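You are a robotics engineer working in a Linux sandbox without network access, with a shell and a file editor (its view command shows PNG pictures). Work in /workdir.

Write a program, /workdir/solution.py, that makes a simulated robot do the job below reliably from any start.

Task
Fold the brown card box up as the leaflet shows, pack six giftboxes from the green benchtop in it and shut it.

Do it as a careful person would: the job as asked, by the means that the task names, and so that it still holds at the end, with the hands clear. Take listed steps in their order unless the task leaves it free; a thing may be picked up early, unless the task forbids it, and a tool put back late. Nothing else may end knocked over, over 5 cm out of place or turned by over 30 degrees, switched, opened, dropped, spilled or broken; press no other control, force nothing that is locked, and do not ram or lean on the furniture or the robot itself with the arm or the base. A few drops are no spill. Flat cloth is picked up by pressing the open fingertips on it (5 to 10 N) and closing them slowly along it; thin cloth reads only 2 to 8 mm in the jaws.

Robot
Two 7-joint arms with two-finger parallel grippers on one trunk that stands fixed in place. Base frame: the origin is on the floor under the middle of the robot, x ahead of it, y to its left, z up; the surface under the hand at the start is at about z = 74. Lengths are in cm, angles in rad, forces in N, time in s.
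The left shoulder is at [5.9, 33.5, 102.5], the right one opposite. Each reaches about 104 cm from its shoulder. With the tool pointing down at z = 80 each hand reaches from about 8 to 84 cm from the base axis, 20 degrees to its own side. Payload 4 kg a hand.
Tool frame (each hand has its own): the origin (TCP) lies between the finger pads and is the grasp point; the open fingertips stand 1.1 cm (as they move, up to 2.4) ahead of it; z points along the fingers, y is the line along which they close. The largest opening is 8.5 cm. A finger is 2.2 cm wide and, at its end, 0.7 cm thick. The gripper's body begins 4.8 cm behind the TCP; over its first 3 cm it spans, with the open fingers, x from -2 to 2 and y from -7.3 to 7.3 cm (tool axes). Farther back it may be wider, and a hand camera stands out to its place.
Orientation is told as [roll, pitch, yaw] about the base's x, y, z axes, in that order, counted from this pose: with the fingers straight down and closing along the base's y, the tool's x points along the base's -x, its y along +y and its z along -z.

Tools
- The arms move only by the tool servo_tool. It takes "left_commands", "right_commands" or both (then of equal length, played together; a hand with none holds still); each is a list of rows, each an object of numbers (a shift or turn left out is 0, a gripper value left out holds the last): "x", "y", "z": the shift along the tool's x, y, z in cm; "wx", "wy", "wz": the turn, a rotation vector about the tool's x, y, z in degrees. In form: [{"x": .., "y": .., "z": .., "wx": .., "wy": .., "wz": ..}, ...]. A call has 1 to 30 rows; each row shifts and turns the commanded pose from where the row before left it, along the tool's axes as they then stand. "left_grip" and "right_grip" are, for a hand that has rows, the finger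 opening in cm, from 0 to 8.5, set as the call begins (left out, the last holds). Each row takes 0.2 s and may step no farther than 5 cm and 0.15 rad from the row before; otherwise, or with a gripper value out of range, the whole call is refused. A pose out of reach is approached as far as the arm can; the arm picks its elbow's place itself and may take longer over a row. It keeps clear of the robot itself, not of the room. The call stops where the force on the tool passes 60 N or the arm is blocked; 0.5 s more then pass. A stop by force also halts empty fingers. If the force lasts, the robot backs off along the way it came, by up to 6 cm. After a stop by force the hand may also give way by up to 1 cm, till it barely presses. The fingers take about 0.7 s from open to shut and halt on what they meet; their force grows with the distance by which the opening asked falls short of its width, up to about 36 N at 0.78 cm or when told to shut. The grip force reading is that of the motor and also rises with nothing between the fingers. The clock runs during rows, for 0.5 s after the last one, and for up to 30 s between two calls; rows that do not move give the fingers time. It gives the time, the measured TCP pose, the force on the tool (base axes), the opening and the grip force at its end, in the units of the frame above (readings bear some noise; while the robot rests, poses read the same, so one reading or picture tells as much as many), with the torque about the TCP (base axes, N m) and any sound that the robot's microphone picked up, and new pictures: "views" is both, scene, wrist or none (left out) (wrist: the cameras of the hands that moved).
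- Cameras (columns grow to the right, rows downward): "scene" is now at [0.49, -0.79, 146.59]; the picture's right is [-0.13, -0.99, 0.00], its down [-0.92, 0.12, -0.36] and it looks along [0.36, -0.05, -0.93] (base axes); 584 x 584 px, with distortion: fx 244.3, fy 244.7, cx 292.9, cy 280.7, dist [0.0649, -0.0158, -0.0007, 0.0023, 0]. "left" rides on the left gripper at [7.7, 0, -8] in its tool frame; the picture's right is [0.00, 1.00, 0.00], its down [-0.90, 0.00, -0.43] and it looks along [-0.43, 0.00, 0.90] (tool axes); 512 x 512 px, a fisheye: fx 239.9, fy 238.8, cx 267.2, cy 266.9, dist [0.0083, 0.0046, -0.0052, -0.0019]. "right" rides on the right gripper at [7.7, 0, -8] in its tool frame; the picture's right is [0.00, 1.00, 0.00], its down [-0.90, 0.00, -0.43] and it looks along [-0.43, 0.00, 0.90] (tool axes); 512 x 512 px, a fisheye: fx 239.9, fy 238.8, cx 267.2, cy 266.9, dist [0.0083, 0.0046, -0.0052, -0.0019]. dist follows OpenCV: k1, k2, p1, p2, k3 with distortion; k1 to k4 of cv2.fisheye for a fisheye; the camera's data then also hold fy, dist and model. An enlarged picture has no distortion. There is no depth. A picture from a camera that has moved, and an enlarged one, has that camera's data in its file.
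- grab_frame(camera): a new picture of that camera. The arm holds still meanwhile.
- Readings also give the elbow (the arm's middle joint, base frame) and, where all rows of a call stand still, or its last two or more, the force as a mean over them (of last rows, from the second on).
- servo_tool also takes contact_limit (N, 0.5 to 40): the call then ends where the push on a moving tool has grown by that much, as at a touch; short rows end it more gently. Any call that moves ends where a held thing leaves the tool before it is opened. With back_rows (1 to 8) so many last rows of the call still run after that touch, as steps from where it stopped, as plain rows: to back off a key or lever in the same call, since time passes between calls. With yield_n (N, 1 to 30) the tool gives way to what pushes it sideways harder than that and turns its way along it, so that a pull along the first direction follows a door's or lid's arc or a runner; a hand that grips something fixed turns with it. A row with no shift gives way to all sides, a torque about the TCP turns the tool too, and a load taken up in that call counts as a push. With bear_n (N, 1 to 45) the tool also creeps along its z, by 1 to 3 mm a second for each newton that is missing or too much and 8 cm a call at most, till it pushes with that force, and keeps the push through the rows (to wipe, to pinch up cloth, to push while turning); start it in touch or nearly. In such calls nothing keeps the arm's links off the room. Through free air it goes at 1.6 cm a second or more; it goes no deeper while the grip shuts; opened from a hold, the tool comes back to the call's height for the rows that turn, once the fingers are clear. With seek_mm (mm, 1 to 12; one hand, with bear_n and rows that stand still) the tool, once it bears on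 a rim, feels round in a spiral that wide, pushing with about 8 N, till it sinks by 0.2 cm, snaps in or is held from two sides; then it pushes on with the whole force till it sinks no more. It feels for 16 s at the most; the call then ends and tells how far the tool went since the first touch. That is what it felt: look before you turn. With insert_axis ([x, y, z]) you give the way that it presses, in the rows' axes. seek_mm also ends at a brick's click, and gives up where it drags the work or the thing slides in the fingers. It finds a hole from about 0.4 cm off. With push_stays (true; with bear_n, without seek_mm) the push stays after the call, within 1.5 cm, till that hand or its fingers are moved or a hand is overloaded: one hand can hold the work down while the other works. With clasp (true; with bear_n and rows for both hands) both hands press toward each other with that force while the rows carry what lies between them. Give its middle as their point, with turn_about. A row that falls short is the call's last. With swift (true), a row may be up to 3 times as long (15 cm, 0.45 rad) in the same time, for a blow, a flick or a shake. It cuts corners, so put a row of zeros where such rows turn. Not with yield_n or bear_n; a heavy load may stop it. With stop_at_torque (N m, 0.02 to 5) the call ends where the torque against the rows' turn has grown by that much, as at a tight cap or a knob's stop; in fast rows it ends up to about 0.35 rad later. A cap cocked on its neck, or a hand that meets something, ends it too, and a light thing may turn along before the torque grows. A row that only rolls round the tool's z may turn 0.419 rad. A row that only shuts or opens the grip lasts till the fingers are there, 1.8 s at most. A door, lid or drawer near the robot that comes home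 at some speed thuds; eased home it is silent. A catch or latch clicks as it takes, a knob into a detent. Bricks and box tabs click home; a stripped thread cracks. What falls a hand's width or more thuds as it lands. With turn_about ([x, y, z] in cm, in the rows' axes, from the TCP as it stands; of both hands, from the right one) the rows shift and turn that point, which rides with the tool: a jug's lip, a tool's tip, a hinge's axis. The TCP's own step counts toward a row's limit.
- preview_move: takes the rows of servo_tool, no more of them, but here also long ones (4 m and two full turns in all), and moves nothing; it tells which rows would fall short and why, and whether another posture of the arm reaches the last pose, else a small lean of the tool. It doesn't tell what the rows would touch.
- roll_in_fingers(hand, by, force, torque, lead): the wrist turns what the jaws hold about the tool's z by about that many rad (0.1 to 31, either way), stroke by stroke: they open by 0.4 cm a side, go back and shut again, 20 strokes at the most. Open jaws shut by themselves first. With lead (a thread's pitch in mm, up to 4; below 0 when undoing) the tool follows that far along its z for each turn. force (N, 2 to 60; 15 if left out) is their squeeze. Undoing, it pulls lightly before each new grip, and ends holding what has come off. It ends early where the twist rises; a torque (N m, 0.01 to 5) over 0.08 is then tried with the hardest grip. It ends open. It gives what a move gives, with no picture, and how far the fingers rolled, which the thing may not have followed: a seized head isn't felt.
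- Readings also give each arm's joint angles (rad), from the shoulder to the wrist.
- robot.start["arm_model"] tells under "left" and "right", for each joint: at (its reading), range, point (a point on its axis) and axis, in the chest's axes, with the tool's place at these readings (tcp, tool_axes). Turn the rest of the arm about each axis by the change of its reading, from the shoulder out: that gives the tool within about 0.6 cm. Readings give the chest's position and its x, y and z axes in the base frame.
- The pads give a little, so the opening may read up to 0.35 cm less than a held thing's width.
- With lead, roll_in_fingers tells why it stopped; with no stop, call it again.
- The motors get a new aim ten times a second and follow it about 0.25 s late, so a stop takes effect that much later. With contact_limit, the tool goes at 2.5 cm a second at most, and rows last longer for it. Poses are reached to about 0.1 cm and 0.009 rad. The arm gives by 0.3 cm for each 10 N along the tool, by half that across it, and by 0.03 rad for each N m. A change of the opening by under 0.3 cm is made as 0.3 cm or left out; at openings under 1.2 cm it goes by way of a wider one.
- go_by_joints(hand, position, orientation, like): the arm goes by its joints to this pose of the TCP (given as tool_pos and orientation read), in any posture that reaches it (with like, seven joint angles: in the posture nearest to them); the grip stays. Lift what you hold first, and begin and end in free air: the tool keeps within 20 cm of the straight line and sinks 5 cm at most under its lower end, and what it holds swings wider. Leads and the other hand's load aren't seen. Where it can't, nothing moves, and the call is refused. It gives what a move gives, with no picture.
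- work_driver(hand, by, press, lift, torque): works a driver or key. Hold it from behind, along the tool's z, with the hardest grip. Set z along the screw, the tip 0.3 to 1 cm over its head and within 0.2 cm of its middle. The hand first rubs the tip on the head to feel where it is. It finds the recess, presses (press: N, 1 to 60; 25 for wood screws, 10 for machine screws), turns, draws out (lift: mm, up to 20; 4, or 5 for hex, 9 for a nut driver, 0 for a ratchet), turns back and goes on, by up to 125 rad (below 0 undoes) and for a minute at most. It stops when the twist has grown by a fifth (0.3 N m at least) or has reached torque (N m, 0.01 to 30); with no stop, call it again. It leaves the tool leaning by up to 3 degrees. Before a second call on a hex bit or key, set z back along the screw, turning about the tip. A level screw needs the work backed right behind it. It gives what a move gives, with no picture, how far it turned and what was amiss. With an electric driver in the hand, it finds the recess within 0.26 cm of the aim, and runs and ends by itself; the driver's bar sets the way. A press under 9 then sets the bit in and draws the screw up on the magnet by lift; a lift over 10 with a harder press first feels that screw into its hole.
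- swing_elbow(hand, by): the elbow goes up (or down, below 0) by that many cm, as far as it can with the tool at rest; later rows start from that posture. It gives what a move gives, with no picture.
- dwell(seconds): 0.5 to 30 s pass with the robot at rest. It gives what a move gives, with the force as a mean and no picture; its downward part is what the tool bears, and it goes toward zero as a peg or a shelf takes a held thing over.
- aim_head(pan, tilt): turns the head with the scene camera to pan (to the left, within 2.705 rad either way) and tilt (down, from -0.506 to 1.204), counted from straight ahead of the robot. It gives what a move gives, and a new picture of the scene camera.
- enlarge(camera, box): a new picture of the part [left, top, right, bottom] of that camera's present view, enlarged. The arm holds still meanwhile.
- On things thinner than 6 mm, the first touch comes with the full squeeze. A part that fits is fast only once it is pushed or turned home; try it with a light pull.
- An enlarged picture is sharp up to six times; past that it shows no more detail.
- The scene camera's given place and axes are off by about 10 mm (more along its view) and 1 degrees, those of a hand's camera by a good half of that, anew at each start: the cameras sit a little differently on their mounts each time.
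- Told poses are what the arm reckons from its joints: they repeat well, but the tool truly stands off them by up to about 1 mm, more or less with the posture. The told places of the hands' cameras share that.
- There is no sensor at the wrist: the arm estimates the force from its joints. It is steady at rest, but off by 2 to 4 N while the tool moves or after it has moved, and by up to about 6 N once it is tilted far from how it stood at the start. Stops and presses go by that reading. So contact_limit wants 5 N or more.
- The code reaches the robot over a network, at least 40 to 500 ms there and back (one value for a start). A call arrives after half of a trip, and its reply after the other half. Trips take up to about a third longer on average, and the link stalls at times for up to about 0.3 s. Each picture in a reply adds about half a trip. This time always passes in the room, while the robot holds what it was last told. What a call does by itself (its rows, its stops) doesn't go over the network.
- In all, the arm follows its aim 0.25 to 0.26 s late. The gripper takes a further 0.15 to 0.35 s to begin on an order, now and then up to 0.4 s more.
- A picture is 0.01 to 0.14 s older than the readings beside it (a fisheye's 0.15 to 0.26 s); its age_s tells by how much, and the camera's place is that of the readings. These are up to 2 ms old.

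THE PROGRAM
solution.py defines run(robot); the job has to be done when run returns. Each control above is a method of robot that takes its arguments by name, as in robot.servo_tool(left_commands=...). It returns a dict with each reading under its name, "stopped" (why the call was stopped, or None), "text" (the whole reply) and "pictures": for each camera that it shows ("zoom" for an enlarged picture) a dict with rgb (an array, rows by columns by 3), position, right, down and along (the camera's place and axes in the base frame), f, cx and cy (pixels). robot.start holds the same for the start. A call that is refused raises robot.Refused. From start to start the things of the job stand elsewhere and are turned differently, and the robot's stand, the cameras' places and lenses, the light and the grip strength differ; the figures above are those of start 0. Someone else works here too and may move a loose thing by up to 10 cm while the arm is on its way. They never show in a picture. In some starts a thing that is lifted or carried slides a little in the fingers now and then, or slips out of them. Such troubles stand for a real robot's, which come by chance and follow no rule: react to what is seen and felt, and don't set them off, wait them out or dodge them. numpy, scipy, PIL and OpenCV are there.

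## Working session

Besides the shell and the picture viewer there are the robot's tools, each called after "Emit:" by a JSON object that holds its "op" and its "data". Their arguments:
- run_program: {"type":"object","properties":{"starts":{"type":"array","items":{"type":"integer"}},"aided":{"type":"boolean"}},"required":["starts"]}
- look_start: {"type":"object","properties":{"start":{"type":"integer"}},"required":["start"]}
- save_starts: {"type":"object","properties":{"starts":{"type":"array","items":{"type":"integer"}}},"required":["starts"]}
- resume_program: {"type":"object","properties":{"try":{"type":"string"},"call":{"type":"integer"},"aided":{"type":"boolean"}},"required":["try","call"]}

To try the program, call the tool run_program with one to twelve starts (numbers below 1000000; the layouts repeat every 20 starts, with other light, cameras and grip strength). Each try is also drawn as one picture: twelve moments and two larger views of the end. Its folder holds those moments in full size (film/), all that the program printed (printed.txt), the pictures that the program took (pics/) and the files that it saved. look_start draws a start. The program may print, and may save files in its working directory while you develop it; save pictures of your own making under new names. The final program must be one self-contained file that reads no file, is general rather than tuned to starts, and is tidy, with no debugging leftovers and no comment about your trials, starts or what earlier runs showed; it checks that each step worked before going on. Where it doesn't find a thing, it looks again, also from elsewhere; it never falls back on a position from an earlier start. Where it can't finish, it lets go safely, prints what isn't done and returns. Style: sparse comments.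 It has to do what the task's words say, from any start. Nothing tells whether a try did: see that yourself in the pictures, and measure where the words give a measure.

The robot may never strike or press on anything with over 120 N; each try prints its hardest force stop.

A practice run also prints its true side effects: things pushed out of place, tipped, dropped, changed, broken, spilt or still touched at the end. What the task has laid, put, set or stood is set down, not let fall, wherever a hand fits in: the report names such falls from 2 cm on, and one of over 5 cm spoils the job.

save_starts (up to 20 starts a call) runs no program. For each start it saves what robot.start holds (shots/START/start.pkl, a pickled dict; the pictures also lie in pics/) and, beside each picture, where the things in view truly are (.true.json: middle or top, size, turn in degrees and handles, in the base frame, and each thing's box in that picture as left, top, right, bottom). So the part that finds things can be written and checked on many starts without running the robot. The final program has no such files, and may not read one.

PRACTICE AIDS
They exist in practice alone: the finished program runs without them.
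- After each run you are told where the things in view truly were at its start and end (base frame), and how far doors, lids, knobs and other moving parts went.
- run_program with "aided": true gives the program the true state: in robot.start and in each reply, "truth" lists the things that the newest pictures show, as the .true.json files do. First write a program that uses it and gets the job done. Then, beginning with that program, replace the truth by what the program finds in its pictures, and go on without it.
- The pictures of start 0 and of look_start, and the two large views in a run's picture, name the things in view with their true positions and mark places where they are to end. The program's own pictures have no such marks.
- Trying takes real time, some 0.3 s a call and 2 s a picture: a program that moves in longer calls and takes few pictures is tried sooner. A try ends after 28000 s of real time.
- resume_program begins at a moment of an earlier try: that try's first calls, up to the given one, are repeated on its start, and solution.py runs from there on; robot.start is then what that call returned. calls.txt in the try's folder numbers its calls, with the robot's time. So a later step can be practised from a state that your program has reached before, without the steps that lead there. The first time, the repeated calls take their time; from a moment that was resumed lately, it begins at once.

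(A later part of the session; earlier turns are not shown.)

Emit:
{"op": "run_program", "data": {"starts": [0], "aided": true}}

```text
start 0: the program ran to its end; ended at 205 s after 81 calls; force stops 0; side effects: order box left side is still touched; picture: runs/035_start0/film.png
truly, at the start (base frame, cm): brown card box middle [42.2, 2.9, 74.1], turned -91.0 degrees; giftbox middle [28.6, 23.1, 74.8], turned -115.0 degrees; brown card box inside top [42.4, 2.9, 74.3], turned -91.0 degrees; giftbox middle [42.4, 23.7, 74.8], turned -90.0 degrees; giftbox middle [52.7, -21.5, 74.8], turned -63.0 degrees; giftbox middle [29.4, -20.5, 74.8], turned -96.0 degrees; giftbox middle [51.0, 22.2, 74.8], turned -61.0 degrees; giftbox middle [38.8, -16.4, 74.8], turned -116.0 degrees; brown card box right back ear middle [51.0, -9.3, 74.1], turned to 0.0 degrees (shut 90.0, open 0.0); brown card box right lid wing middle [60.0, -8.6, 74.1], turned to 0.0 degrees (shut 90.0, open 0.0); brown card box right side middle [42.0, -9.2, 74.1], turned to 0.0 degrees (shut 90.0, open 0.0); brown card box left back ear middle [51.5, 14.8, 74.1], turned to 0.0 degrees (shut 90.0, open 0.0); brown card box left side middle [42.5, 15.0, 74.1], turned to 0.0 degrees (shut 90.0, open 0.0); brown card box back wall middle [51.3, 2.8, 74.1], turned to -0.0 degrees (shut 90.0, open 0.0); brown card box lid middle [59.9, 2.6, 74.1], turned to 0.0 degrees (shut 90.0, open 0.0); brown card box right front ear middle [32.7, -9.0, 74.1], turned to 0.0 degrees (shut 90.0, open 0.0)
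truly, at the end (base frame, cm): brown card box middle [41.9, 2.8, 74.2], turned -91.0 degrees; giftbox middle [28.6, 23.1, 74.8], turned -115.0 degrees; brown card box inside top [42.1, 2.8, 74.3], turned -91.0 degrees; giftbox middle [42.4, 23.7, 74.8], turned -90.0 degrees; giftbox middle [52.7, -21.5, 74.8], turned -63.0 degrees; giftbox middle [29.4, -20.5, 74.8], turned -96.0 degrees; giftbox middle [51.0, 22.2, 74.8], turned -61.0 degrees; giftbox middle [38.8, -16.4, 74.8], turned -116.0 degrees; brown card box left side middle [42.0, 13.0, 76.1], turned to 89.9 degrees (shut 90.0, open 0.0); brown card box right side middle [41.8, -9.3, 74.3], turned to 4.7 degrees (shut 90.0, open 0.0); brown card box left back ear middle [48.9, 10.7, 76.1], turned to 88.8 degrees (shut 90.0, open 0.0); brown card box left front ear middle [35.2, 10.7, 76.1], turned to 89.2 degrees (shut 90.0, open 0.0); brown card box right back ear middle [50.8, -9.4, 74.3], turned to 0.0 degrees (shut 90.0, open 0.0); brown card box right front ear middle [32.5, -9.1, 74.3], turned to -0.3 degrees (shut 90.0, open 0.0); brown card box back wall middle [51.0, 2.7, 74.2], turned to 0.0 degrees (shut 90.0, open 0.0); brown card box front wall middle [32.8, 3.0, 74.2], turned to 0.0 degrees (shut 90.0, open 0.0)
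truly, parts that move: brown card box right back ear turns from 90 (shut) to 0 (open) degrees: 0 at the start, 0 to 0 on the way, 0 at the end; brown card box right lid wing turns from 90 (shut) to 0 (open) degrees: 0 at the start, 0 to 0 on the way, 0 at the end; brown card box right side turns from 90 (shut) to 0 (open) degrees: 0 at the start, 0 to 5.6 on the way, 4.7 at the end; brown card box left back ear turns from 90 (shut) to 0 (open) degrees: 0 at the start, -18.1 to 152.4 on the way, 88.8 at the end; brown card box left side turns from 90 (shut) to 0 (open) degrees: 0 at the start, 0 to 142.3 on the way, 89.9 at the end; brown card box back wall turns from 90 (shut) to 0 (open) degrees: -0 at the start, -0 to -0 on the way, 0 at the end; brown card box lid turns from 90 (shut) to 0 (open) degrees: 0 at the start, 0 to 0 on the way, -0 at the end; brown card box right front ear turns from 90 (shut) to 0 (open) degrees: 0 at the start, -0.3 to 0 on the way, -0.3 at the end
```

```bash
cd /workdir; d=$(ls -d runs/* | tail -1); cat $d/log.txt; ls $d | head -5
```

```text
-- step 0 at call 0
-- step 1 at call 9
[16] look   
[27] look   EB:-7/0 
-- step 2 at call 27
[35] look   S:84/? EF:-7/? EB:-7/0 
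[46] look   S:84/? EF:-7/? EB:-7/0 
-- step 3 at call 46
[56] look   S:84/? EF:-7/? EB:-7/0 
-- step 4 at call 56
[64] look   S:?/5 EB:-7/0 
[74] look   S:?/5 EF:89/-0 EB:89/0 
-- step 5 at call 74
[78] look   S:78/5 EF:89/? EB:89/0 
   lift_front (30.0 12.0) room 4.1
Traceback (most recent call last):
  File "solution.py", line 720, in run
    steps[i]()
    ~~~~~~~~^^
  File "solution.py", line 625, in <lambda>
    lambda: self.fold_ears(1), lambda: (self.park(*BOTH), self.look(), self.lift_front()), self.lock_front,
                                                                       ~~~~~~~~~~~~~~~^^
  File "solution.py", line 367, in lift_front
    self.take_sides(-1, 0, lean)
    ~~~~~~~~~~~~~~~^^^^^^^^^^^^^
  File "solution.py", line 352, in take_sides
    raise Blocked('missed the sides')
<run_path>.Blocked: missed the sides

calls.txt
film
film.png
log.txt
moves.txt
```

```bash
cd /workdir; wc -l src/*; cat src/a_base.py
```

```text
  173 src/a_base.py
   21 src/b_eyes.py
  439 src/c_job.py
   91 src/dbg.py
    2 src/mk.sh
  726 total
"""Fold a roll-end mailer box, pack six giftboxes in it and shut it.

Poses are fingertip poses in the box's frame: u toward the lid, v to the left, z up from the bench (cm, degrees).
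A hand, and the side of the box next to it, is named by its sign: +1 left, -1 right.
"""
import cv2
import numpy as np
from scipy import ndimage
from scipy.spatial.transform import Rotation

X, Y, Z = np.eye(3)
DOWN = np.diag([-1.0, 1.0, -1.0])
NAME = {1: 'left', -1: 'right'}
BOTH = (1, -1)
ramp = np.interp


class Blocked(Exception):
    """A move was stopped or fell short."""


class GiveUp(Exception):
    """A step could not be done."""


def vec(*a):
    return np.array(a, float)


def cs(deg):
    return np.cos(np.radians(deg)), np.sin(np.radians(deg))


def rot(axis, deg):
    return cv2.Rodrigues(np.asarray(axis, float) * np.radians(deg))[0]


def rotvec(R):
    return Rotation.from_matrix(R).as_rotvec()


def aim(fwd=0, side=0, yaw=0):
    """Tool pointing down, its body leaning toward the robot by fwd and to the left by side."""
    return rot(X, -side) @ rot(Y, -fwd) @ rot(Z, yaw) @ DOWN


def tip_length(opening):
    return np.sqrt(5.75 ** 2 - (opening / 2 - 0.57) ** 2) - 3.3


def stand_off(normal, R):
    """How far the shut fingertips, with the ledge behind them, reach toward a face with this normal."""
    x, y, z = normal @ R
    return 1.1 * abs(x) + max(0.6 * abs(y), 1.3 * abs(y) + 0.7 * z)


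class Arms:
    """Turns fingertip paths in the box's frame into servo rows."""

    def __init__(self, robot):
        self.robot, self.reply = robot, robot.start
        self.command = {h: self.tool(h) for h in BOTH}
        self.grip = {h: float(np.clip(self.width(h), 0, 8.5)) for h in BOTH}
        self.shoulder = {h: vec(*robot.start['chest position']) + robot.start['arm_model'][NAME[h]]['point'][1]
                         for h in BOTH}
        self.origin, self.axes = vec(0, 0, 74), np.eye(3)
        self.heard = ''

    def tool(self, h):
        turn = Rotation.from_euler('xyz', self.reply[NAME[h] + '_orientation']).as_matrix()
        return vec(*self.reply[NAME[h] + '_tool_pos']), turn @ DOWN

    def width(self, h):
        return self.reply[NAME[h] + '_width']

    def force(self, h):
        return vec(*self.reply[NAME[h] + '_force']) @ self.axes

    def to_base(self, tip, R, opening=0):
        R = self.axes @ R
        return self.origin + self.axes @ np.asarray(tip, float) - R[:, 2] * tip_length(opening), R

    def pose(self, h, commanded=False):
        p, R = self.command[h] if commanded else self.tool(h)
        return (p + R[:, 2] * tip_length(self.grip[h]) - self.origin) @ self.axes, self.axes.T @ R

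    def margin(self, h, tip, R):
        """Room, in cm, that a pose leaves to the arm's reach, its wrist's bend and the mast."""
        p, R = self.to_base(tip, R)
        wrist = p - 31 * R[:, 2] - self.shoulder[h]
        far = np.linalg.norm(wrist)
        out = wrist / far
        up = Z - out * out[2]
        up /= np.linalg.norm(up)
        along = np.clip((42.1 ** 2 - 31.4 ** 2 + far ** 2) / (2 * far), -42, 42)
        elbows = [along * out + np.sqrt(42.1 ** 2 - along ** 2) * rot(out, a) @ up for a in (-28, 0, 28)]
        bend = min(np.arccos(np.clip((wrist - e) @ R[:, 2] / 31.4, -1, 1)) for e in elbows)
        mast = min(np.hypot(*(p - 31 * R[:, 2])[:2]), np.hypot(*(p - 15 * R[:, 2])[:2]) - 3)
        return min(far - 24.3, 72.5 - far, (2.04 - bend) * 25, mast - 10)

    def choose(self, options, paths):
        """The first option whose paths leave enough room, else the one that leaves most."""
        rooms = []
        for option in options:
            rooms.append(min(self.margin(h, *pose) for h, path in paths(*option).items() for pose in path))
            if rooms[-1] > 4:
                break
        return options[int(np.argmax(rooms))]

    def rows(self, h, path, step):
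        poses, (p, R) = [], self.command[h]
        for tip, turn in path:
            q, Q = self.to_base(tip, turn, self.grip[h])
            w = rotvec(R.T @ Q)
            n = int(np.ceil(max(np.linalg.norm(q - p) / step, np.linalg.norm(w) / 0.14, 0.5)))
            poses += [(p + (q - p) * k / n, R @ rot(w, np.degrees(k / n))) for k in range(1, n + 1)]
            p, R = q, Q
        return poses

    def play(self, paths, grip=None, step=4.0, **limits):
        if grip is not None:
            self.grip.update({h: float(grip) for h in paths})
        poses = {h: self.rows(h, path, step) for h, path in paths.items()}
        count = max(map(len, poses.values()))
        for first in range(0, count, 30):
            call = dict(limits)
            for h in poses:
                rows = call[NAME[h] + '_commands'] = []
                for k in range(first, min(first + 30, count)):
                    (p, R), (q, Q) = self.command[h], poses[h][min(k, len(poses[h]) - 1)]
                    change = np.r_[(q - p) @ R, np.degrees(rotvec(R.T @ Q))]
                    rows.append(dict(zip(('x', 'y', 'z', 'wx', 'wy', 'wz'), change.tolist())))
                    self.command[h] = q, Q
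                if grip is not None and first == 0:
                    call[NAME[h] + '_grip'] = float(grip)
            self.reply = self.robot.servo_tool(**call)
            self.heard += str(self.reply.get('heard', ''))
            self.check(poses)

    def check(self, hands):
        def short(h):
            give = 0.8 + 0.1 * np.linalg.norm(self.force(h))
            return np.linalg.norm(self.command[h][0] - self.tool(h)[0]) > give

        if self.reply['stopped'] or any(map(short, hands)):
            self.command.update({h: self.tool(h) for h in hands})
            raise Blocked(self.reply['stopped'] or 'a hand fell short')

    def move(self, h, path, grip=None, step=4.0, **limits):
        self.play({h: path}, grip, step, **limits)

    def wait(self, seconds):
        self.reply = self.robot.dwell(seconds=seconds)

    def lifted(self, h, z):
        tip, R = self.pose(h, True)
        return vec(tip[0], tip[1], max(z, tip[2])), R

    def press(self, h, spot, R, newtons, sideways=0.04):
        """Set the shut fingertips on a spot and press, without dragging it."""
        tip = vec(*spot) + Z * stand_off(Z, R)
        self.move(h, [(tip + 4 * Z, R)] + [(tip + 0.7 * Z, R)] * 2, grip=0, step=2.5)
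        zero = self.force(h)
        tip = tip - 0.55 * Z
        for last in (False, False, True):
            self.move(h, [(tip, R)] * 2, step=0.3)
            felt = self.force(h) - zero
            if not last:
                gain = sideways * np.clip(newtons / max(felt[2], 5), 1, 2.5)
                tip = tip + vec(gain * felt[0], gain * felt[1], -0.036 * (newtons - felt[2]))
        if felt[2] < 0.5 * newtons:
            raise Blocked('found nothing to press on')
        return self.pose(h)[0][2] - stand_off(Z, R)
```

```bash
cd /workdir; cat src/b_eyes.py; cat src/c_job.py
```

```text
CARD, HALF = 0.25, 0.125
BASE_U, BASE_V, EAR_U, WING_V = 7.15, 10.15, 6.85, 9.7
WALL, RIM, LID = 3.91, 4.075, 13.28
GIFT = 4.2
HINGES = ['left side', 'right side', 'left front ear', 'right front ear', 'left back ear', 'right back ear', 'front wall',
          'wall top', 'inner wall', 'back wall', 'lid', 'lid flap', 'left lid wing', 'right lid wing']


def gift_distance(gift, spots):
    local = np.abs((np.asarray(spots) - gift[:2]) @ rot(Z, gift[2])[:2, :2]) - GIFT / 2
    return (np.linalg.norm(np.maximum(local, 0), axis=1) + np.minimum(local.max(1), 0)).min()


class Eyes:
    def __init__(self, robot):
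        self.robot = robot
        self.box = dict.fromkeys(['x', 'y', 'yaw', 'tilt'] + HINGES, 0.0)
        self.box['z'] = 74.0
        self.gifts = []


SLOTS = [(2.6, 5.7), (2.6, -5.7), (-2.3, 5.7), (-2.3, -5.7), (2.6, 0), (-2.3, 0)]
BACK_CREASE = vec(BASE_U, 0, HALF)


class Job:
    def __init__(self, robot):
        self.arms = Arms(robot)
        self.eyes = Eyes(robot)
        self.box = self.eyes.box
        self.holder = None
        self.headroom = 10

    # Looking and holding

    def set_frame(self):
        self.arms.origin = vec(self.box['x'], self.box['y'], self.box['z'])
        self.arms.axes = rot(Z, self.box['yaw'])

    def perch(self, h, u=10):
        options = [(u - du, fwd) for du in (0, 4, 8) for fwd in (0, 10)]
        def path(u, fwd):
            return {h: [(vec(u, 15 * h, self.headroom + 2), aim(fwd, 12 * h))]}
        return path(*self.arms.choose(options, path))[h][0]

    def park(self, *hands, u=10):
        self.arms.play({h: [self.arms.lifted(h, self.headroom), self.perch(h, u)] for h in hands})
        if self.holder in hands:
            self.holder = None

    def look(self, *free, u=10, **expected):
        hands = [h for h in BOTH if h != self.holder]
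        self.park(*hands, u=u)
        self.eyes.track(hands, free)
        self.set_frame()

    def hold(self, h, u, v, fwd=0, newtons=34):
        R = aim(fwd, 20 * h)
        self.arms.move(h, [self.arms.lifted(h, self.headroom), ((u, v, self.headroom), R)], grip=0)
        self.holder = h
        return self.arms.press(h, (u, v, CARD), R, newtons)

    def clearance(self, u, v):
        """Room between the giftboxes and a finger that works from the blank's edge at (u, v) outward."""
        spots = [vec(u + du, v + np.sign(v) * dv) for du in (-1.2, 0, 1.2) for dv in (0, 1.2, 2.4, 3.6)]
        return min((gift_distance(g, spots) for g in self.gifts()), default=9)

    def gifts(self):
        return [(*((vec(x, y, 0) - self.arms.origin) @ self.arms.axes)[:2], yaw - self.box['yaw'])
                for x, y, yaw in self.eyes.gifts]

    # Sides and wings

    def panel_paths(self, h, u, hinge, length, fwd):
        """Fingertip poses that lift a flat panel by its edge, and that bend it over."""
        root, out = vec(u, hinge * h, 0), Y * h
        lift = Z * 1.1 * abs(cs(fwd)[1])

        def flat(gap, z, lean=0):
            return root + out * (length + gap) + Z * z + lift, aim(fwd, lean * h)

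        def under(a, r, lean, push=0.0, dz=0.0):
            (c, s), R = cs(a), aim(fwd, lean * h)
            v, z = r * c + HALF * s - 0.06 * push * c, HALF + r * s - HALF * c - 0.03 * push * s + dz
            return root + out * v + Z * z + lift + R[:, 1] * 0.6 * h, R

        def over(a):
            (c, s), R = cs(a), aim(fwd, ramp(a, [90, 150], [30, 10]) * h)
            normal = out * s - Z * c
            return root + Z * HALF + (length - 0.6) * (out * c + Z * s) + normal * (HALF + stand_off(normal, R) - 0.3), R

        return flat, under, over

    def fold_panel(self, h, u, hinge, length, fwd, now, top):
        arms = self.arms
        flat, under, over = self.panel_paths(h, u, hinge, length, fwd)
        if now < 12:
            # Coming down over the card and sliding out moves any giftbox that lies too close.
            arms.move(h, [flat(-1.2, self.headroom), flat(-1.2, 2.5)], grip=0)
            arms.move(h, [flat(-1.2, 0.75), flat(2.3, 0.75), flat(1.2, 0.75)], step=0.8)
            arms.move(h, [flat(1.05, -0.1), flat(-0.35, -0.1)], step=0.4)
            arms.move(h, [under(a, length, ramp(a, [8, 30], [0, 20]), 15, ramp(a, [0, 20, 60], [-0.1, -0.15, -0.3]))
                          for a in np.linspace(2, 56, 26)])
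            arms.move(h, [under(42, length + 0.1, 20), flat(1.55, 1.6, 20), flat(1.35, 0.38, 20)], step=0.7)
        else:
            arms.move(h, [flat(1.55, self.headroom, 20), flat(1.55, 2.5, 20), flat(1.35, 0.38, 20)], grip=0, step=2)
        arms.move(h, [flat(0.25, 0.38, 20)] + [
            under(a, length - 0.6, ramp(a, [20, 45], [20, 30]), dz=ramp(a, [20, 60], [-0.45, -0.3]))
            for a in range(24, 61, 4)], step=0.4)
        arms.move(h, [over(a) for a in np.linspace(70, top, 18)])
        arms.wait(8)
        tip, R = over(75)
        arms.move(h, [over(a) for a in np.linspace(top, 75, 12)] + [(tip + 1.5 * h * Y, R)])

    def raise_panel(self, h, name, places, hinge, length, top, least):
        def paths(u, fwd):
            flat, under, over = self.panel_paths(h, u, hinge, length, fwd)
            return {h: [flat(2.3, 0), flat(1.5, 0, 20), under(45, length, 30), over(top)],
                    -h: [((u, -3.5 * h, 0), aim(fwd, -20 * h))]}

        places = sorted(places, key=lambda u: -min(self.clearance(u, (hinge + length) * h), 0.5))
        u, fwd = self.arms.choose([(u, fwd) for fwd in (0, -10, 10) for u in places], paths)
        if self.holder == h:
            self.park(h)
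        self.hold(-h, u, -3.5 * h, fwd)
        self.look()
        self.fold_panel(h, u, hinge, length, fwd, self.box[name], top)
        self.box[name] = 90
        self.look(name)

    def raise_side(self, h):
        self.raise_panel(h, NAME[h] + ' side', (0, 1.5, -1.5, 3, -3, 4.5, -4.5), BASE_V, 3.9, 145, 82)

    def raise_wing(self, h):
        self.raise_panel(h, NAME[h] + ' lid wing', (17.5, 19, 16, 20.5), WING_V, 3.0, 155, 88)

    # Ears

    def fold_ear(self, h, end, top=160):
        def sweep(a, inward, z=0.65):
            c, s = cs(a)
            along, normal = vec(end * c, -h * s, 0), vec(end * s, h * c, 0)
            tip = vec(end * EAR_U, 10.2 * h, z) + 3.2 * along + (HALF + 1.1 * abs(s) + 1.3 * abs(c)) * normal
            return tip, aim(0, -h * max(inward, ramp(a, [90, 140], [0, 8])))

        arms = self.arms
        inward, = arms.choose([(0,), (8,), (14,)], lambda lean: {h: [sweep(a, lean) for a in (-22, 30, 90)]})
        arms.move(h, [arms.lifted(h, 6.5), sweep(-22, inward, 6.5), sweep(-22, inward)], grip=0, step=2.5)
        arms.move(h, [sweep(a, inward) for a in np.linspace(-22, top, 22)[1:]])
        arms.wait(5)
        arms.move(h, [sweep(a, inward) for a in np.linspace(top, 65, 12)[1:]] + [sweep(65, inward, 6.5)], step=1.5)

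    def fold_ears(self, h):
        if self.holder != -h:
            self.park(h)
            self.hold(-h, 0, -3.5 * h)
            self.look()
        for end, name in ((1, ' back ear'), (-1, ' front ear')):
            self.fold_ear(h, end)
            self.box[NAME[h] + name] = 90
        self.look(NAME[h] + ' side', NAME[h] + ' back ear', NAME[h] + ' front ear')

    # Tilting the box by its sides, so that the bench bends a crease

    def tilt_poses(self, end, angles, lean, shifts, place=0.0, back=0.0):
        pivot, R = vec(end * BASE_U, 0, HALF), aim(end * lean)
        grasp = vec(place, 0, 1.3 if lean < 42 else 1.9) - back * R[:, 2] - pivot
        return {h: [(pivot + rot(Y, end * a) @ grasp + vec(shift, h * BASE_V, -ramp(a, [0, 15], [0, 0.2])),
                     rot(Y, end * a) @ R) for a, shift in zip(angles, np.broadcast_to(shifts, len(angles)))]
                for h in BOTH}

    def take_sides(self, end, angle, lean, place=0.0):
        above, near, on = (self.tilt_poses(end, [angle], lean, 0, place, back) for back in (8, 0.3, 0))
        self.arms.play({h: above[h] + near[h] for h in BOTH}, grip=3.6, step=2)
        self.arms.play({h: on[h] * 4 for h in BOTH}, grip=0)
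        if not all(0.12 < self.arms.width(h) < 0.7 for h in BOTH):
            raise Blocked('missed the sides')

    def leave_sides(self, end, angle, lean, shift, place=0.0):
        above, near = (self.tilt_poses(end, [angle], lean, shift, place, back) for back in (8, 0.3))
        self.arms.play({h: near[h] * 3 for h in BOTH}, grip=3)
        self.arms.play(above, step=2)
        self.box['x'], self.box['y'] = (self.arms.origin + self.arms.axes[:, 0] * shift)[:2]
        self.set_frame()

    def lift_front(self, top=72):
        def paths(lean, shift, count=5):
            angles = np.linspace(0, top, count)
            return self.tilt_poses(-1, angles, lean, shift * (angles / top) ** 1.5)

        lean, shift = self.arms.choose([(a, s) for a in (30, 20, 40, 10, 50) for s in (8, 4, 12, 0)], paths)
        self.take_sides(-1, 0, lean)
        self.arms.play(paths(lean, shift, 20))
        self.arms.wait(8)
        self.arms.play({h: path[::-1] for h, path in paths(lean, shift, 20).items()})
        self.leave_sides(-1, 0, lean, 0)
        self.box['front wall'] = 36
        self.look('front wall', u=6)

    # The double front wall

    def front_paths(self, h, limit, side):
        """Poses that crease the wall top and that roll the inner wall in; the wrist stays behind u = limit."""
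        def turn(u, lean):
            lean = min(lean, np.degrees(np.arcsin(np.clip((u - limit) / 33.4, 0, 1))))
            return aim(lean, side * h, 90 * h), lean

        def shut(u, z):
            R, lean = turn(u, 25)
            return vec(u - ramp(u, [-14, -9], [0.04, 0]) * (25 - lean), 0, z), R

        def bend(a):
            c, s = cs(a)
            along, normal = vec(s, 0, c), vec(-c, 0, s)
            spot = (vec(-BASE_U, 0, RIM) + 3.2 * along if a <= 90 else
                    vec(-6.5, 0, RIM) + ramp(a, [90, 135], [2.55, 3.3]) * along)
            R, _ = turn(spot[0] - 1, ramp(a, [60, 130], [25, 10]))
            return spot + normal * (HALF + stand_off(normal, R) - ramp(a, [0, 25], [0, 0.35])), R

        def far_pad(u, z, lean, opening=4.2):
            R, lean = turn(u - opening / 2, lean)
            return vec(u, 0, z) - opening / 2 * vec(cs(lean)[0], 0, cs(lean)[1]), R

        return shut, bend, far_pad

    def lock_front(self):
        def paths(h, limit, side):
            shut, bend, far_pad = self.front_paths(h, limit, side)
            return {h: [shut(-16.5, 2.6), shut(-16.5, 9), shut(-8.3, 6.9), far_pad(-10, 9, 30), far_pad(-5, 5, 30)],
                    -h: [((4, -3 * h, 0), aim(-15, -20 * h))]}

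        arms = self.arms
        h, limit, side = arms.choose(
            [(h, limit, side) for limit in (-31, -27, -24, -21) for side in (0, -8, 8) for h in BOTH], paths)
        shut, bend, far_pad = self.front_paths(h, limit, side)
        self.hold(-h, 4, -3 * h, -15, 36)
        self.look('front wall', u=2)

        arms.move(h, [((-8, 10 * h, 13), shut(-16.5, 9)[1]), shut(-16.5, 11), shut(-16.5, 2.6)], grip=0)
        arms.move(h, [shut(u, z) for u, z in ((-14.3, 2.8), (-12.8, 4), (-11.2, 5.2), (-9.7, 6.2), (-8.3, 6.9))], step=0.5)
        arms.move(h, [bend(a) for a in np.r_[6:61:6, 63:133:3]])
        arms.wait(8)
        arms.move(h, [bend(a) for a in np.linspace(132, 60, 11)[1:]] + [shut(-7, 8), shut(-10.5, 9)], step=0.8)

        arms.move(h, [far_pad(-10, 9, 30), far_pad(-9.5, 6, 30)], grip=4.2, step=1.5)
        arms.move(h, [far_pad(u, z, 30) for u, z in ((-7, 5.8), (-5, 5.2), (-3.6, 4.4))], step=0.4)
        arms.move(h, [far_pad(-3.3, 3.2, 15)], step=0.3)
        arms.move(h, [far_pad(-4, 2.3, 0, 3.3)], grip=3.3, step=0.3)
        # The tabs only scrape over the base if the inner wall is pinched at its foot.
        arms.move(h, [far_pad(-4.7, 1.5, 0, 2.7), far_pad(-4.7, 0.65, 0, 2.7)], grip=2.7, step=0.3)
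        R = aim(0, side * h, 90 * h)
        for opening, z in ((1.9, 0.65), (1.3, 0.7), (0, 0.8)):
            arms.move(h, [((-7.3 + max(opening, 0.9) / 2, 0, z), R)] * 4, grip=opening, step=0.3)
        pinched = arms.width(h)
        arms.move(h, [((-6.7, 0, 0.8), R)] * 3, grip=1.3)
        arms.move(h, [((-6.7, 0, 0.9), R)] * 3 + [((-6.8, 0, 7), R)], grip=2.5, step=1)

        arms.heard = ''
        arms.move(h, [((-6.5, 0, 6), R)] * 3 + [((-6.5, 0, 4.8), R)], grip=0)
        arms.move(h, [((-6.5, 0, 2.8), R)] * 3, step=0.15)
        arms.move(h, [((-6.5, 0, 8), R)], step=0.5)
        self.box.update({'front wall': 90, 'wall top': 90, 'inner wall': 90, 'left side': 90, 'right side': 90})
        self.park(*BOTH)
        self.look('front wall', u=6)

    # Back wall, lid wings and flap

    def raise_back(self, top=88, stay=47):
        def paths(lean, shift, place, count=6):
            angles = np.linspace(0, top, count)
            return self.tilt_poses(1, angles, lean, shift * np.minimum(angles / 50, 1), place)

        # The further the hands end up leaning, the further they must keep from whatever stands behind the blank.
        options = [(lean, shift, place) for shift in (-8, -12, -16, -19) for lean in (35, 45, 25, 15)
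                   for place in (1, 3) if shift + 33.4 * cs(top - lean)[1] < 20]
        lean, shift, place = self.arms.choose(options, paths)
        self.take_sides(1, 0, lean, place)
        self.arms.play(paths(lean, shift, place, 20))
        self.arms.wait(8)
        self.arms.play(self.tilt_poses(1, np.linspace(top, stay, 12), lean, shift, place))
        self.leave_sides(1, stay, lean, shift, place)
        self.box.update({'tilt': 43, 'back wall': 43})
        self.headroom = 14
        self.look('tilt', u=16)

    def lower_tray(self):
        arms, angle = self.arms, self.box['tilt']
        home = (self.home - arms.origin) @ arms.axes[:, 0]

        def later(shift, h):
            return {k: [(tip + X * shift, R) for tip, R in path] for k, path in self.shut_reach(h).items()}

        shift, _ = arms.choose([(home + s, h) for s in (0, -2, -4, -5.5, -7) for h in BOTH], later)

        def paths(lean, place, count=4):
            angles = np.linspace(angle, 0, count)
            return self.tilt_poses(1, angles, lean, shift * np.minimum(1.2 - 1.2 * angles / angle, 1), place)

        lean, place = arms.choose([(lean, place) for lean in (25, 35, 15, 5) for place in (1, 3)], paths)
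        self.take_sides(1, angle, lean, place)
        arms.play(paths(lean, place, 16))
        self.leave_sides(1, 0, lean, shift, place)
        self.box['tilt'] = 0
        self.headroom = 15
        self.look('back wall', u=12)

    def flap_crease(self, back, lid=0.0):
        return BACK_CREASE + sum(n * vec(cs(a)[0], 0, cs(a)[1]) for n, a in ((WALL, back), (LID, back + lid)))

    def fold_flap(self, bend=100):
        """Pinching the sloping flap with an upright hand bends it; a twist bends it further."""
        arms, slope = self.arms, self.box['back wall'] + self.box['lid']
        crease, twist = self.flap_crease(self.box['back wall'], self.box['lid']), bend + slope - 90

        def on(h, side, lean, gap):
            R = rot(Y, -lean) @ aim(0, side * h, 90 * h)
            return crease + rot(Y, -lean) @ Z * (gap + 1.1 * cs(side)[1]), R

        h, side = arms.choose([(h, side) for side in (0, 10, 18) for h in BOTH],
                              lambda h, side: {h: [on(h, side, 0, 5), on(h, side, twist, 0)]})
        arms.move(-h, [((8, -22 * h, 17), aim(0, -15 * h))])
        tip, R = on(h, side, 0, 5)
        arms.move(h, [(tip + vec(-5, 8 * h, 2), R), (tip, R), on(h, side, 0, -0.1)], grip=6, step=2)
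        for opening, gap in ((3, 0.1), (1.5, 0.4), (0, 0.6)):
            arms.move(h, [on(h, side, 0, gap)] * 3, grip=opening)
        arms.move(h, [on(h, side, a, 0.6) for a in np.r_[np.linspace(0, twist, 12), np.linspace(twist, 8, 10)]])
        arms.move(h, [on(h, side, 8, 0.6)] * 3 + [on(h, side, 8, 6)], grip=3)
        self.box['lid flap'] = 52
        self.look('back wall', 'lid flap', u=12)

    # Packing

    def plan_grasp(self, gift, others, slot):
        u, v, yaw = gift

        def paths(h, turn, pitch):
            held = aim(pitch)
            return {h: [((u, v, z), rot(Z, turn) @ held) for z in (0.6, 7)] + [((*slot, z), held) for z in (0.8, 7)]}

        def room(turn):
            spots = [(vec(u, v, 0) + rot(Z, turn) @ vec(a, b, 0))[:2] for a in (-1.1, 0, 1.1) for b in (-3.9, -3, 3, 3.9)]
            wall = min(max(abs(p[0]) - BASE_U, abs(p[1]) - BASE_V) for p in spots) - HALF
            return min([gift_distance(g, spots) for g in others] + [abs(wall), 0.6])

        h = 1 if v > 0 else -1
        turns = [t for t in (yaw + 45) % 90 - 45 + vec(0, 90, -90) if -70 < (t + self.box['yaw']) * h and abs(t) < 120]
        turns.sort(key=lambda t: (-room(t), abs(t)))
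        good = [t for t in turns if room(t) > room(turns[0]) - 0.3]
        return self.arms.choose([(h, t, pitch) for pitch in (0, -12, 12, -22, 22) for t in good], paths)

    def pack_one(self, gift, others, slot):
        arms = self.arms
        h, turn, pitch = self.plan_grasp(gift, others, slot)
        held = aim(pitch)
        R, z = rot(Z, turn) @ held, 0.35 + 1.1 * abs(cs(pitch)[1])
        u, v, _ = gift
        arms.move(h, [((u, v, self.headroom), R), ((u, v, 5), R)], grip=GIFT + 1.1)
        self.eyes.find_gifts([h])
        arms.move(h, [((u, v, 2.3), R)])
        arms.move(h, [((u, v, z), R)], step=0.5, contact_limit=10)
        arms.move(h, [((u, v, z), R)] * 4, grip=GIFT - 0.3)
        carry = z + RIM + 0.6
        arms.move(h, [((u, v, carry), R)], step=1.2)
        arms.move(h, [((*slot, carry), held)], step=2.5)
        self.eyes.find_gifts([h])
        arms.move(h, [((*slot, z + CARD + 0.05), held)], step=0.6, contact_limit=10)
        arms.move(h, [((*slot, z + CARD + 0.1), held)] * 3 + [((*slot, 7), held)], grip=GIFT + 0.6, step=1.5)
        self.park(h, u=6)

    def pack(self):
        for slot in SLOTS:
            self.look(u=6)
            self.eyes.find_gifts(BOTH)
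            gifts = self.gifts()
            loose = [g for g in gifts if abs(g[1]) > BASE_V or abs(g[0]) > BASE_U]
            gift = min(loose, key=lambda g: np.hypot(g[0] - slot[0], g[1] - 2 * slot[1]))
            self.pack_one(gift, [g for g in gifts if g is not gift], slot)

    # Shutting

    def shut_reach(self, h, fwd=20):
        return {h: [(vec(23.5, h, 8.3), aim(0, 25 * h)), (vec(20, 0, 12), aim(0, 18 * h)), (vec(10, -3 * h, 3), DOWN)],
                -h: [(vec(-7.8, -1.5 * h, 4), aim(fwd, -12 * h)), (vec(-11, -3 * h, 11), aim(12, -20 * h))]}

    def shut(self):
        arms = self.arms
        h, fwd = arms.choose([(h, fwd) for fwd in (20, 12) for h in BOTH], self.shut_reach)
        holding, tucking = aim(fwd, -12 * h), aim(12, -20 * h)
        slope, flap = self.box['back wall'] + self.box['lid'], self.box['lid flap']

        def behind(a):
            R = aim(ramp(a, [60, 100], [0, -5]), 25 * h)
            if a < 90:
                return self.flap_crease(a) + vec(1.1 + HALF, h, -1.8), R
            c, s = cs(a)
            return self.flap_crease(90, a - 90) - 1.8 * vec(c, 0, s) + HALF * vec(s, 0, -c) + vec(1.1, h, 0), R

        def on_flap(rise, bend, gap=0.0):
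            c, s = cs(rise - bend)
            spot = self.flap_crease(90, 90 - rise) + 1.9 * vec(-c, 0, s) + (HALF + gap) * vec(s, 0, c)
            return spot + tucking[:, 0] * 1.1 - 3 * h * Y

        # One hand holds the tray by its front wall while the other swings the lid over.
        arms.move(-h, [((-7.7, -1.5 * h, 10), holding), ((-7.7, -1.5 * h, 4.8), holding)], grip=0)
        arms.move(-h, [((-7.9, -1.5 * h, 3.1), holding)] * 2, step=0.2)
        tip, R = behind(slope)
        arms.move(h, [(tip + vec(1.6, 5 * h, 10), R), (tip + vec(1.6, 0, 6), R), (tip + vec(1.6, 0, -0.3), R)], grip=0)
        arms.move(h, [behind(a) for a in np.linspace(slope, 152, 32)], step=1.2)

        # The first takes the lid over by its flap, and the other backs the box up.
        arms.move(-h, [((-7.9, -1.5 * h, 5), holding), ((-10.8, -3 * h, 6), tucking), ((-11, -3 * h, 11), tucking),
                       (on_flap(28, flap, 1.4), tucking)], step=2)
        arms.move(-h, [(on_flap(28, flap), tucking), (on_flap(25, flap + 4), tucking)], step=0.3)
        tip, R = behind(152)
        arms.move(h, [(tip + vec(1, 0, 3), R), ((10.5, h, 14), R)])
        arms.move(h, [((10.5, -3 * h, 10), DOWN), ((10, -3 * h, 3), DOWN), ((8.6, -3 * h, 3), DOWN)], grip=8.5, step=1.5)

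        # Only the flap's spring against the inner wall keeps the lid down.
        give = vec(0, 0, 0)
        for rise, bend in ((22, 66), (20, 77), (18, 87), (17, 95), (16.5, 101), (16, 102), (13, 102), (10.5, 100)):
            tip = on_flap(rise, bend) + give
            arms.move(-h, [(tip, tucking)] * 2, step=0.3)
            give = tip - arms.pose(-h)[0] + X * (arms.pose(h)[0][0] - BASE_U - HALF - 1.1)
        tip = arms.pose(-h)[0]
        arms.move(-h, [(tip + vec(-0.4, 0, 0.1), tucking), (tip + vec(-2, 0, 0.3), tucking)], step=0.15)
        arms.move(-h, [((-9, -2 * h, 10), tucking), ((-4, -2 * h, 10), tucking), ((-4, -2 * h, 7), tucking)], step=1.5)
        arms.move(-h, [((-4, -2 * h, 4.35), tucking)] * 3, step=0.3)
        arms.move(-h, [((-4, -2 * h, 9), tucking)], step=1.5)
        arms.move(h, [((11, -3 * h, 3.5), DOWN), ((11, -3 * h, 11), DOWN)], step=1.5)
        self.box.update({'back wall': 88, 'lid': 92, 'lid flap': 88})
        self.headroom = 11
        self.park(-h, u=4)
        self.look('lid', u=4)

    def survey(self):
        self.eyes.find_blank()
        self.set_frame()
        arms = self.arms
        for left, right in (((8, 14, 16, 0, 12, 0), (8, -14, 16, 0, -12, 0)),
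                            ((2, 13, 13, 0, 5, 70), (2, -13, 13, 0, -5, -70)),
                            ((10, 14, 13, 12, 25, -35), (10, -14, 13, 12, -25, 35))):
            arms.play({h: [(p[:3], aim(*p[3:]))] for h, p in zip(BOTH, (left, right))}, grip=0)
            self.eyes.add_views(BOTH)
        self.eyes.calibrate()
        self.set_frame()
        self.home = arms.origin

    def steps(self):
        return [self.survey, lambda: self.raise_side(1), lambda: self.raise_side(-1), lambda: self.fold_ears(-1),
                lambda: self.fold_ears(1), lambda: (self.park(*BOTH), self.look(), self.lift_front()), self.lock_front,
                self.raise_back, lambda: self.raise_wing(1), lambda: self.raise_wing(-1),
                lambda: (self.park(*BOTH, u=16), self.look('tilt', u=16), self.lower_tray()), self.fold_flap, self.pack,
                lambda: (self.look('back wall', 'lid flap'), self.shut())]


def run(robot):
    for step in Job(robot).steps():
        step()
```

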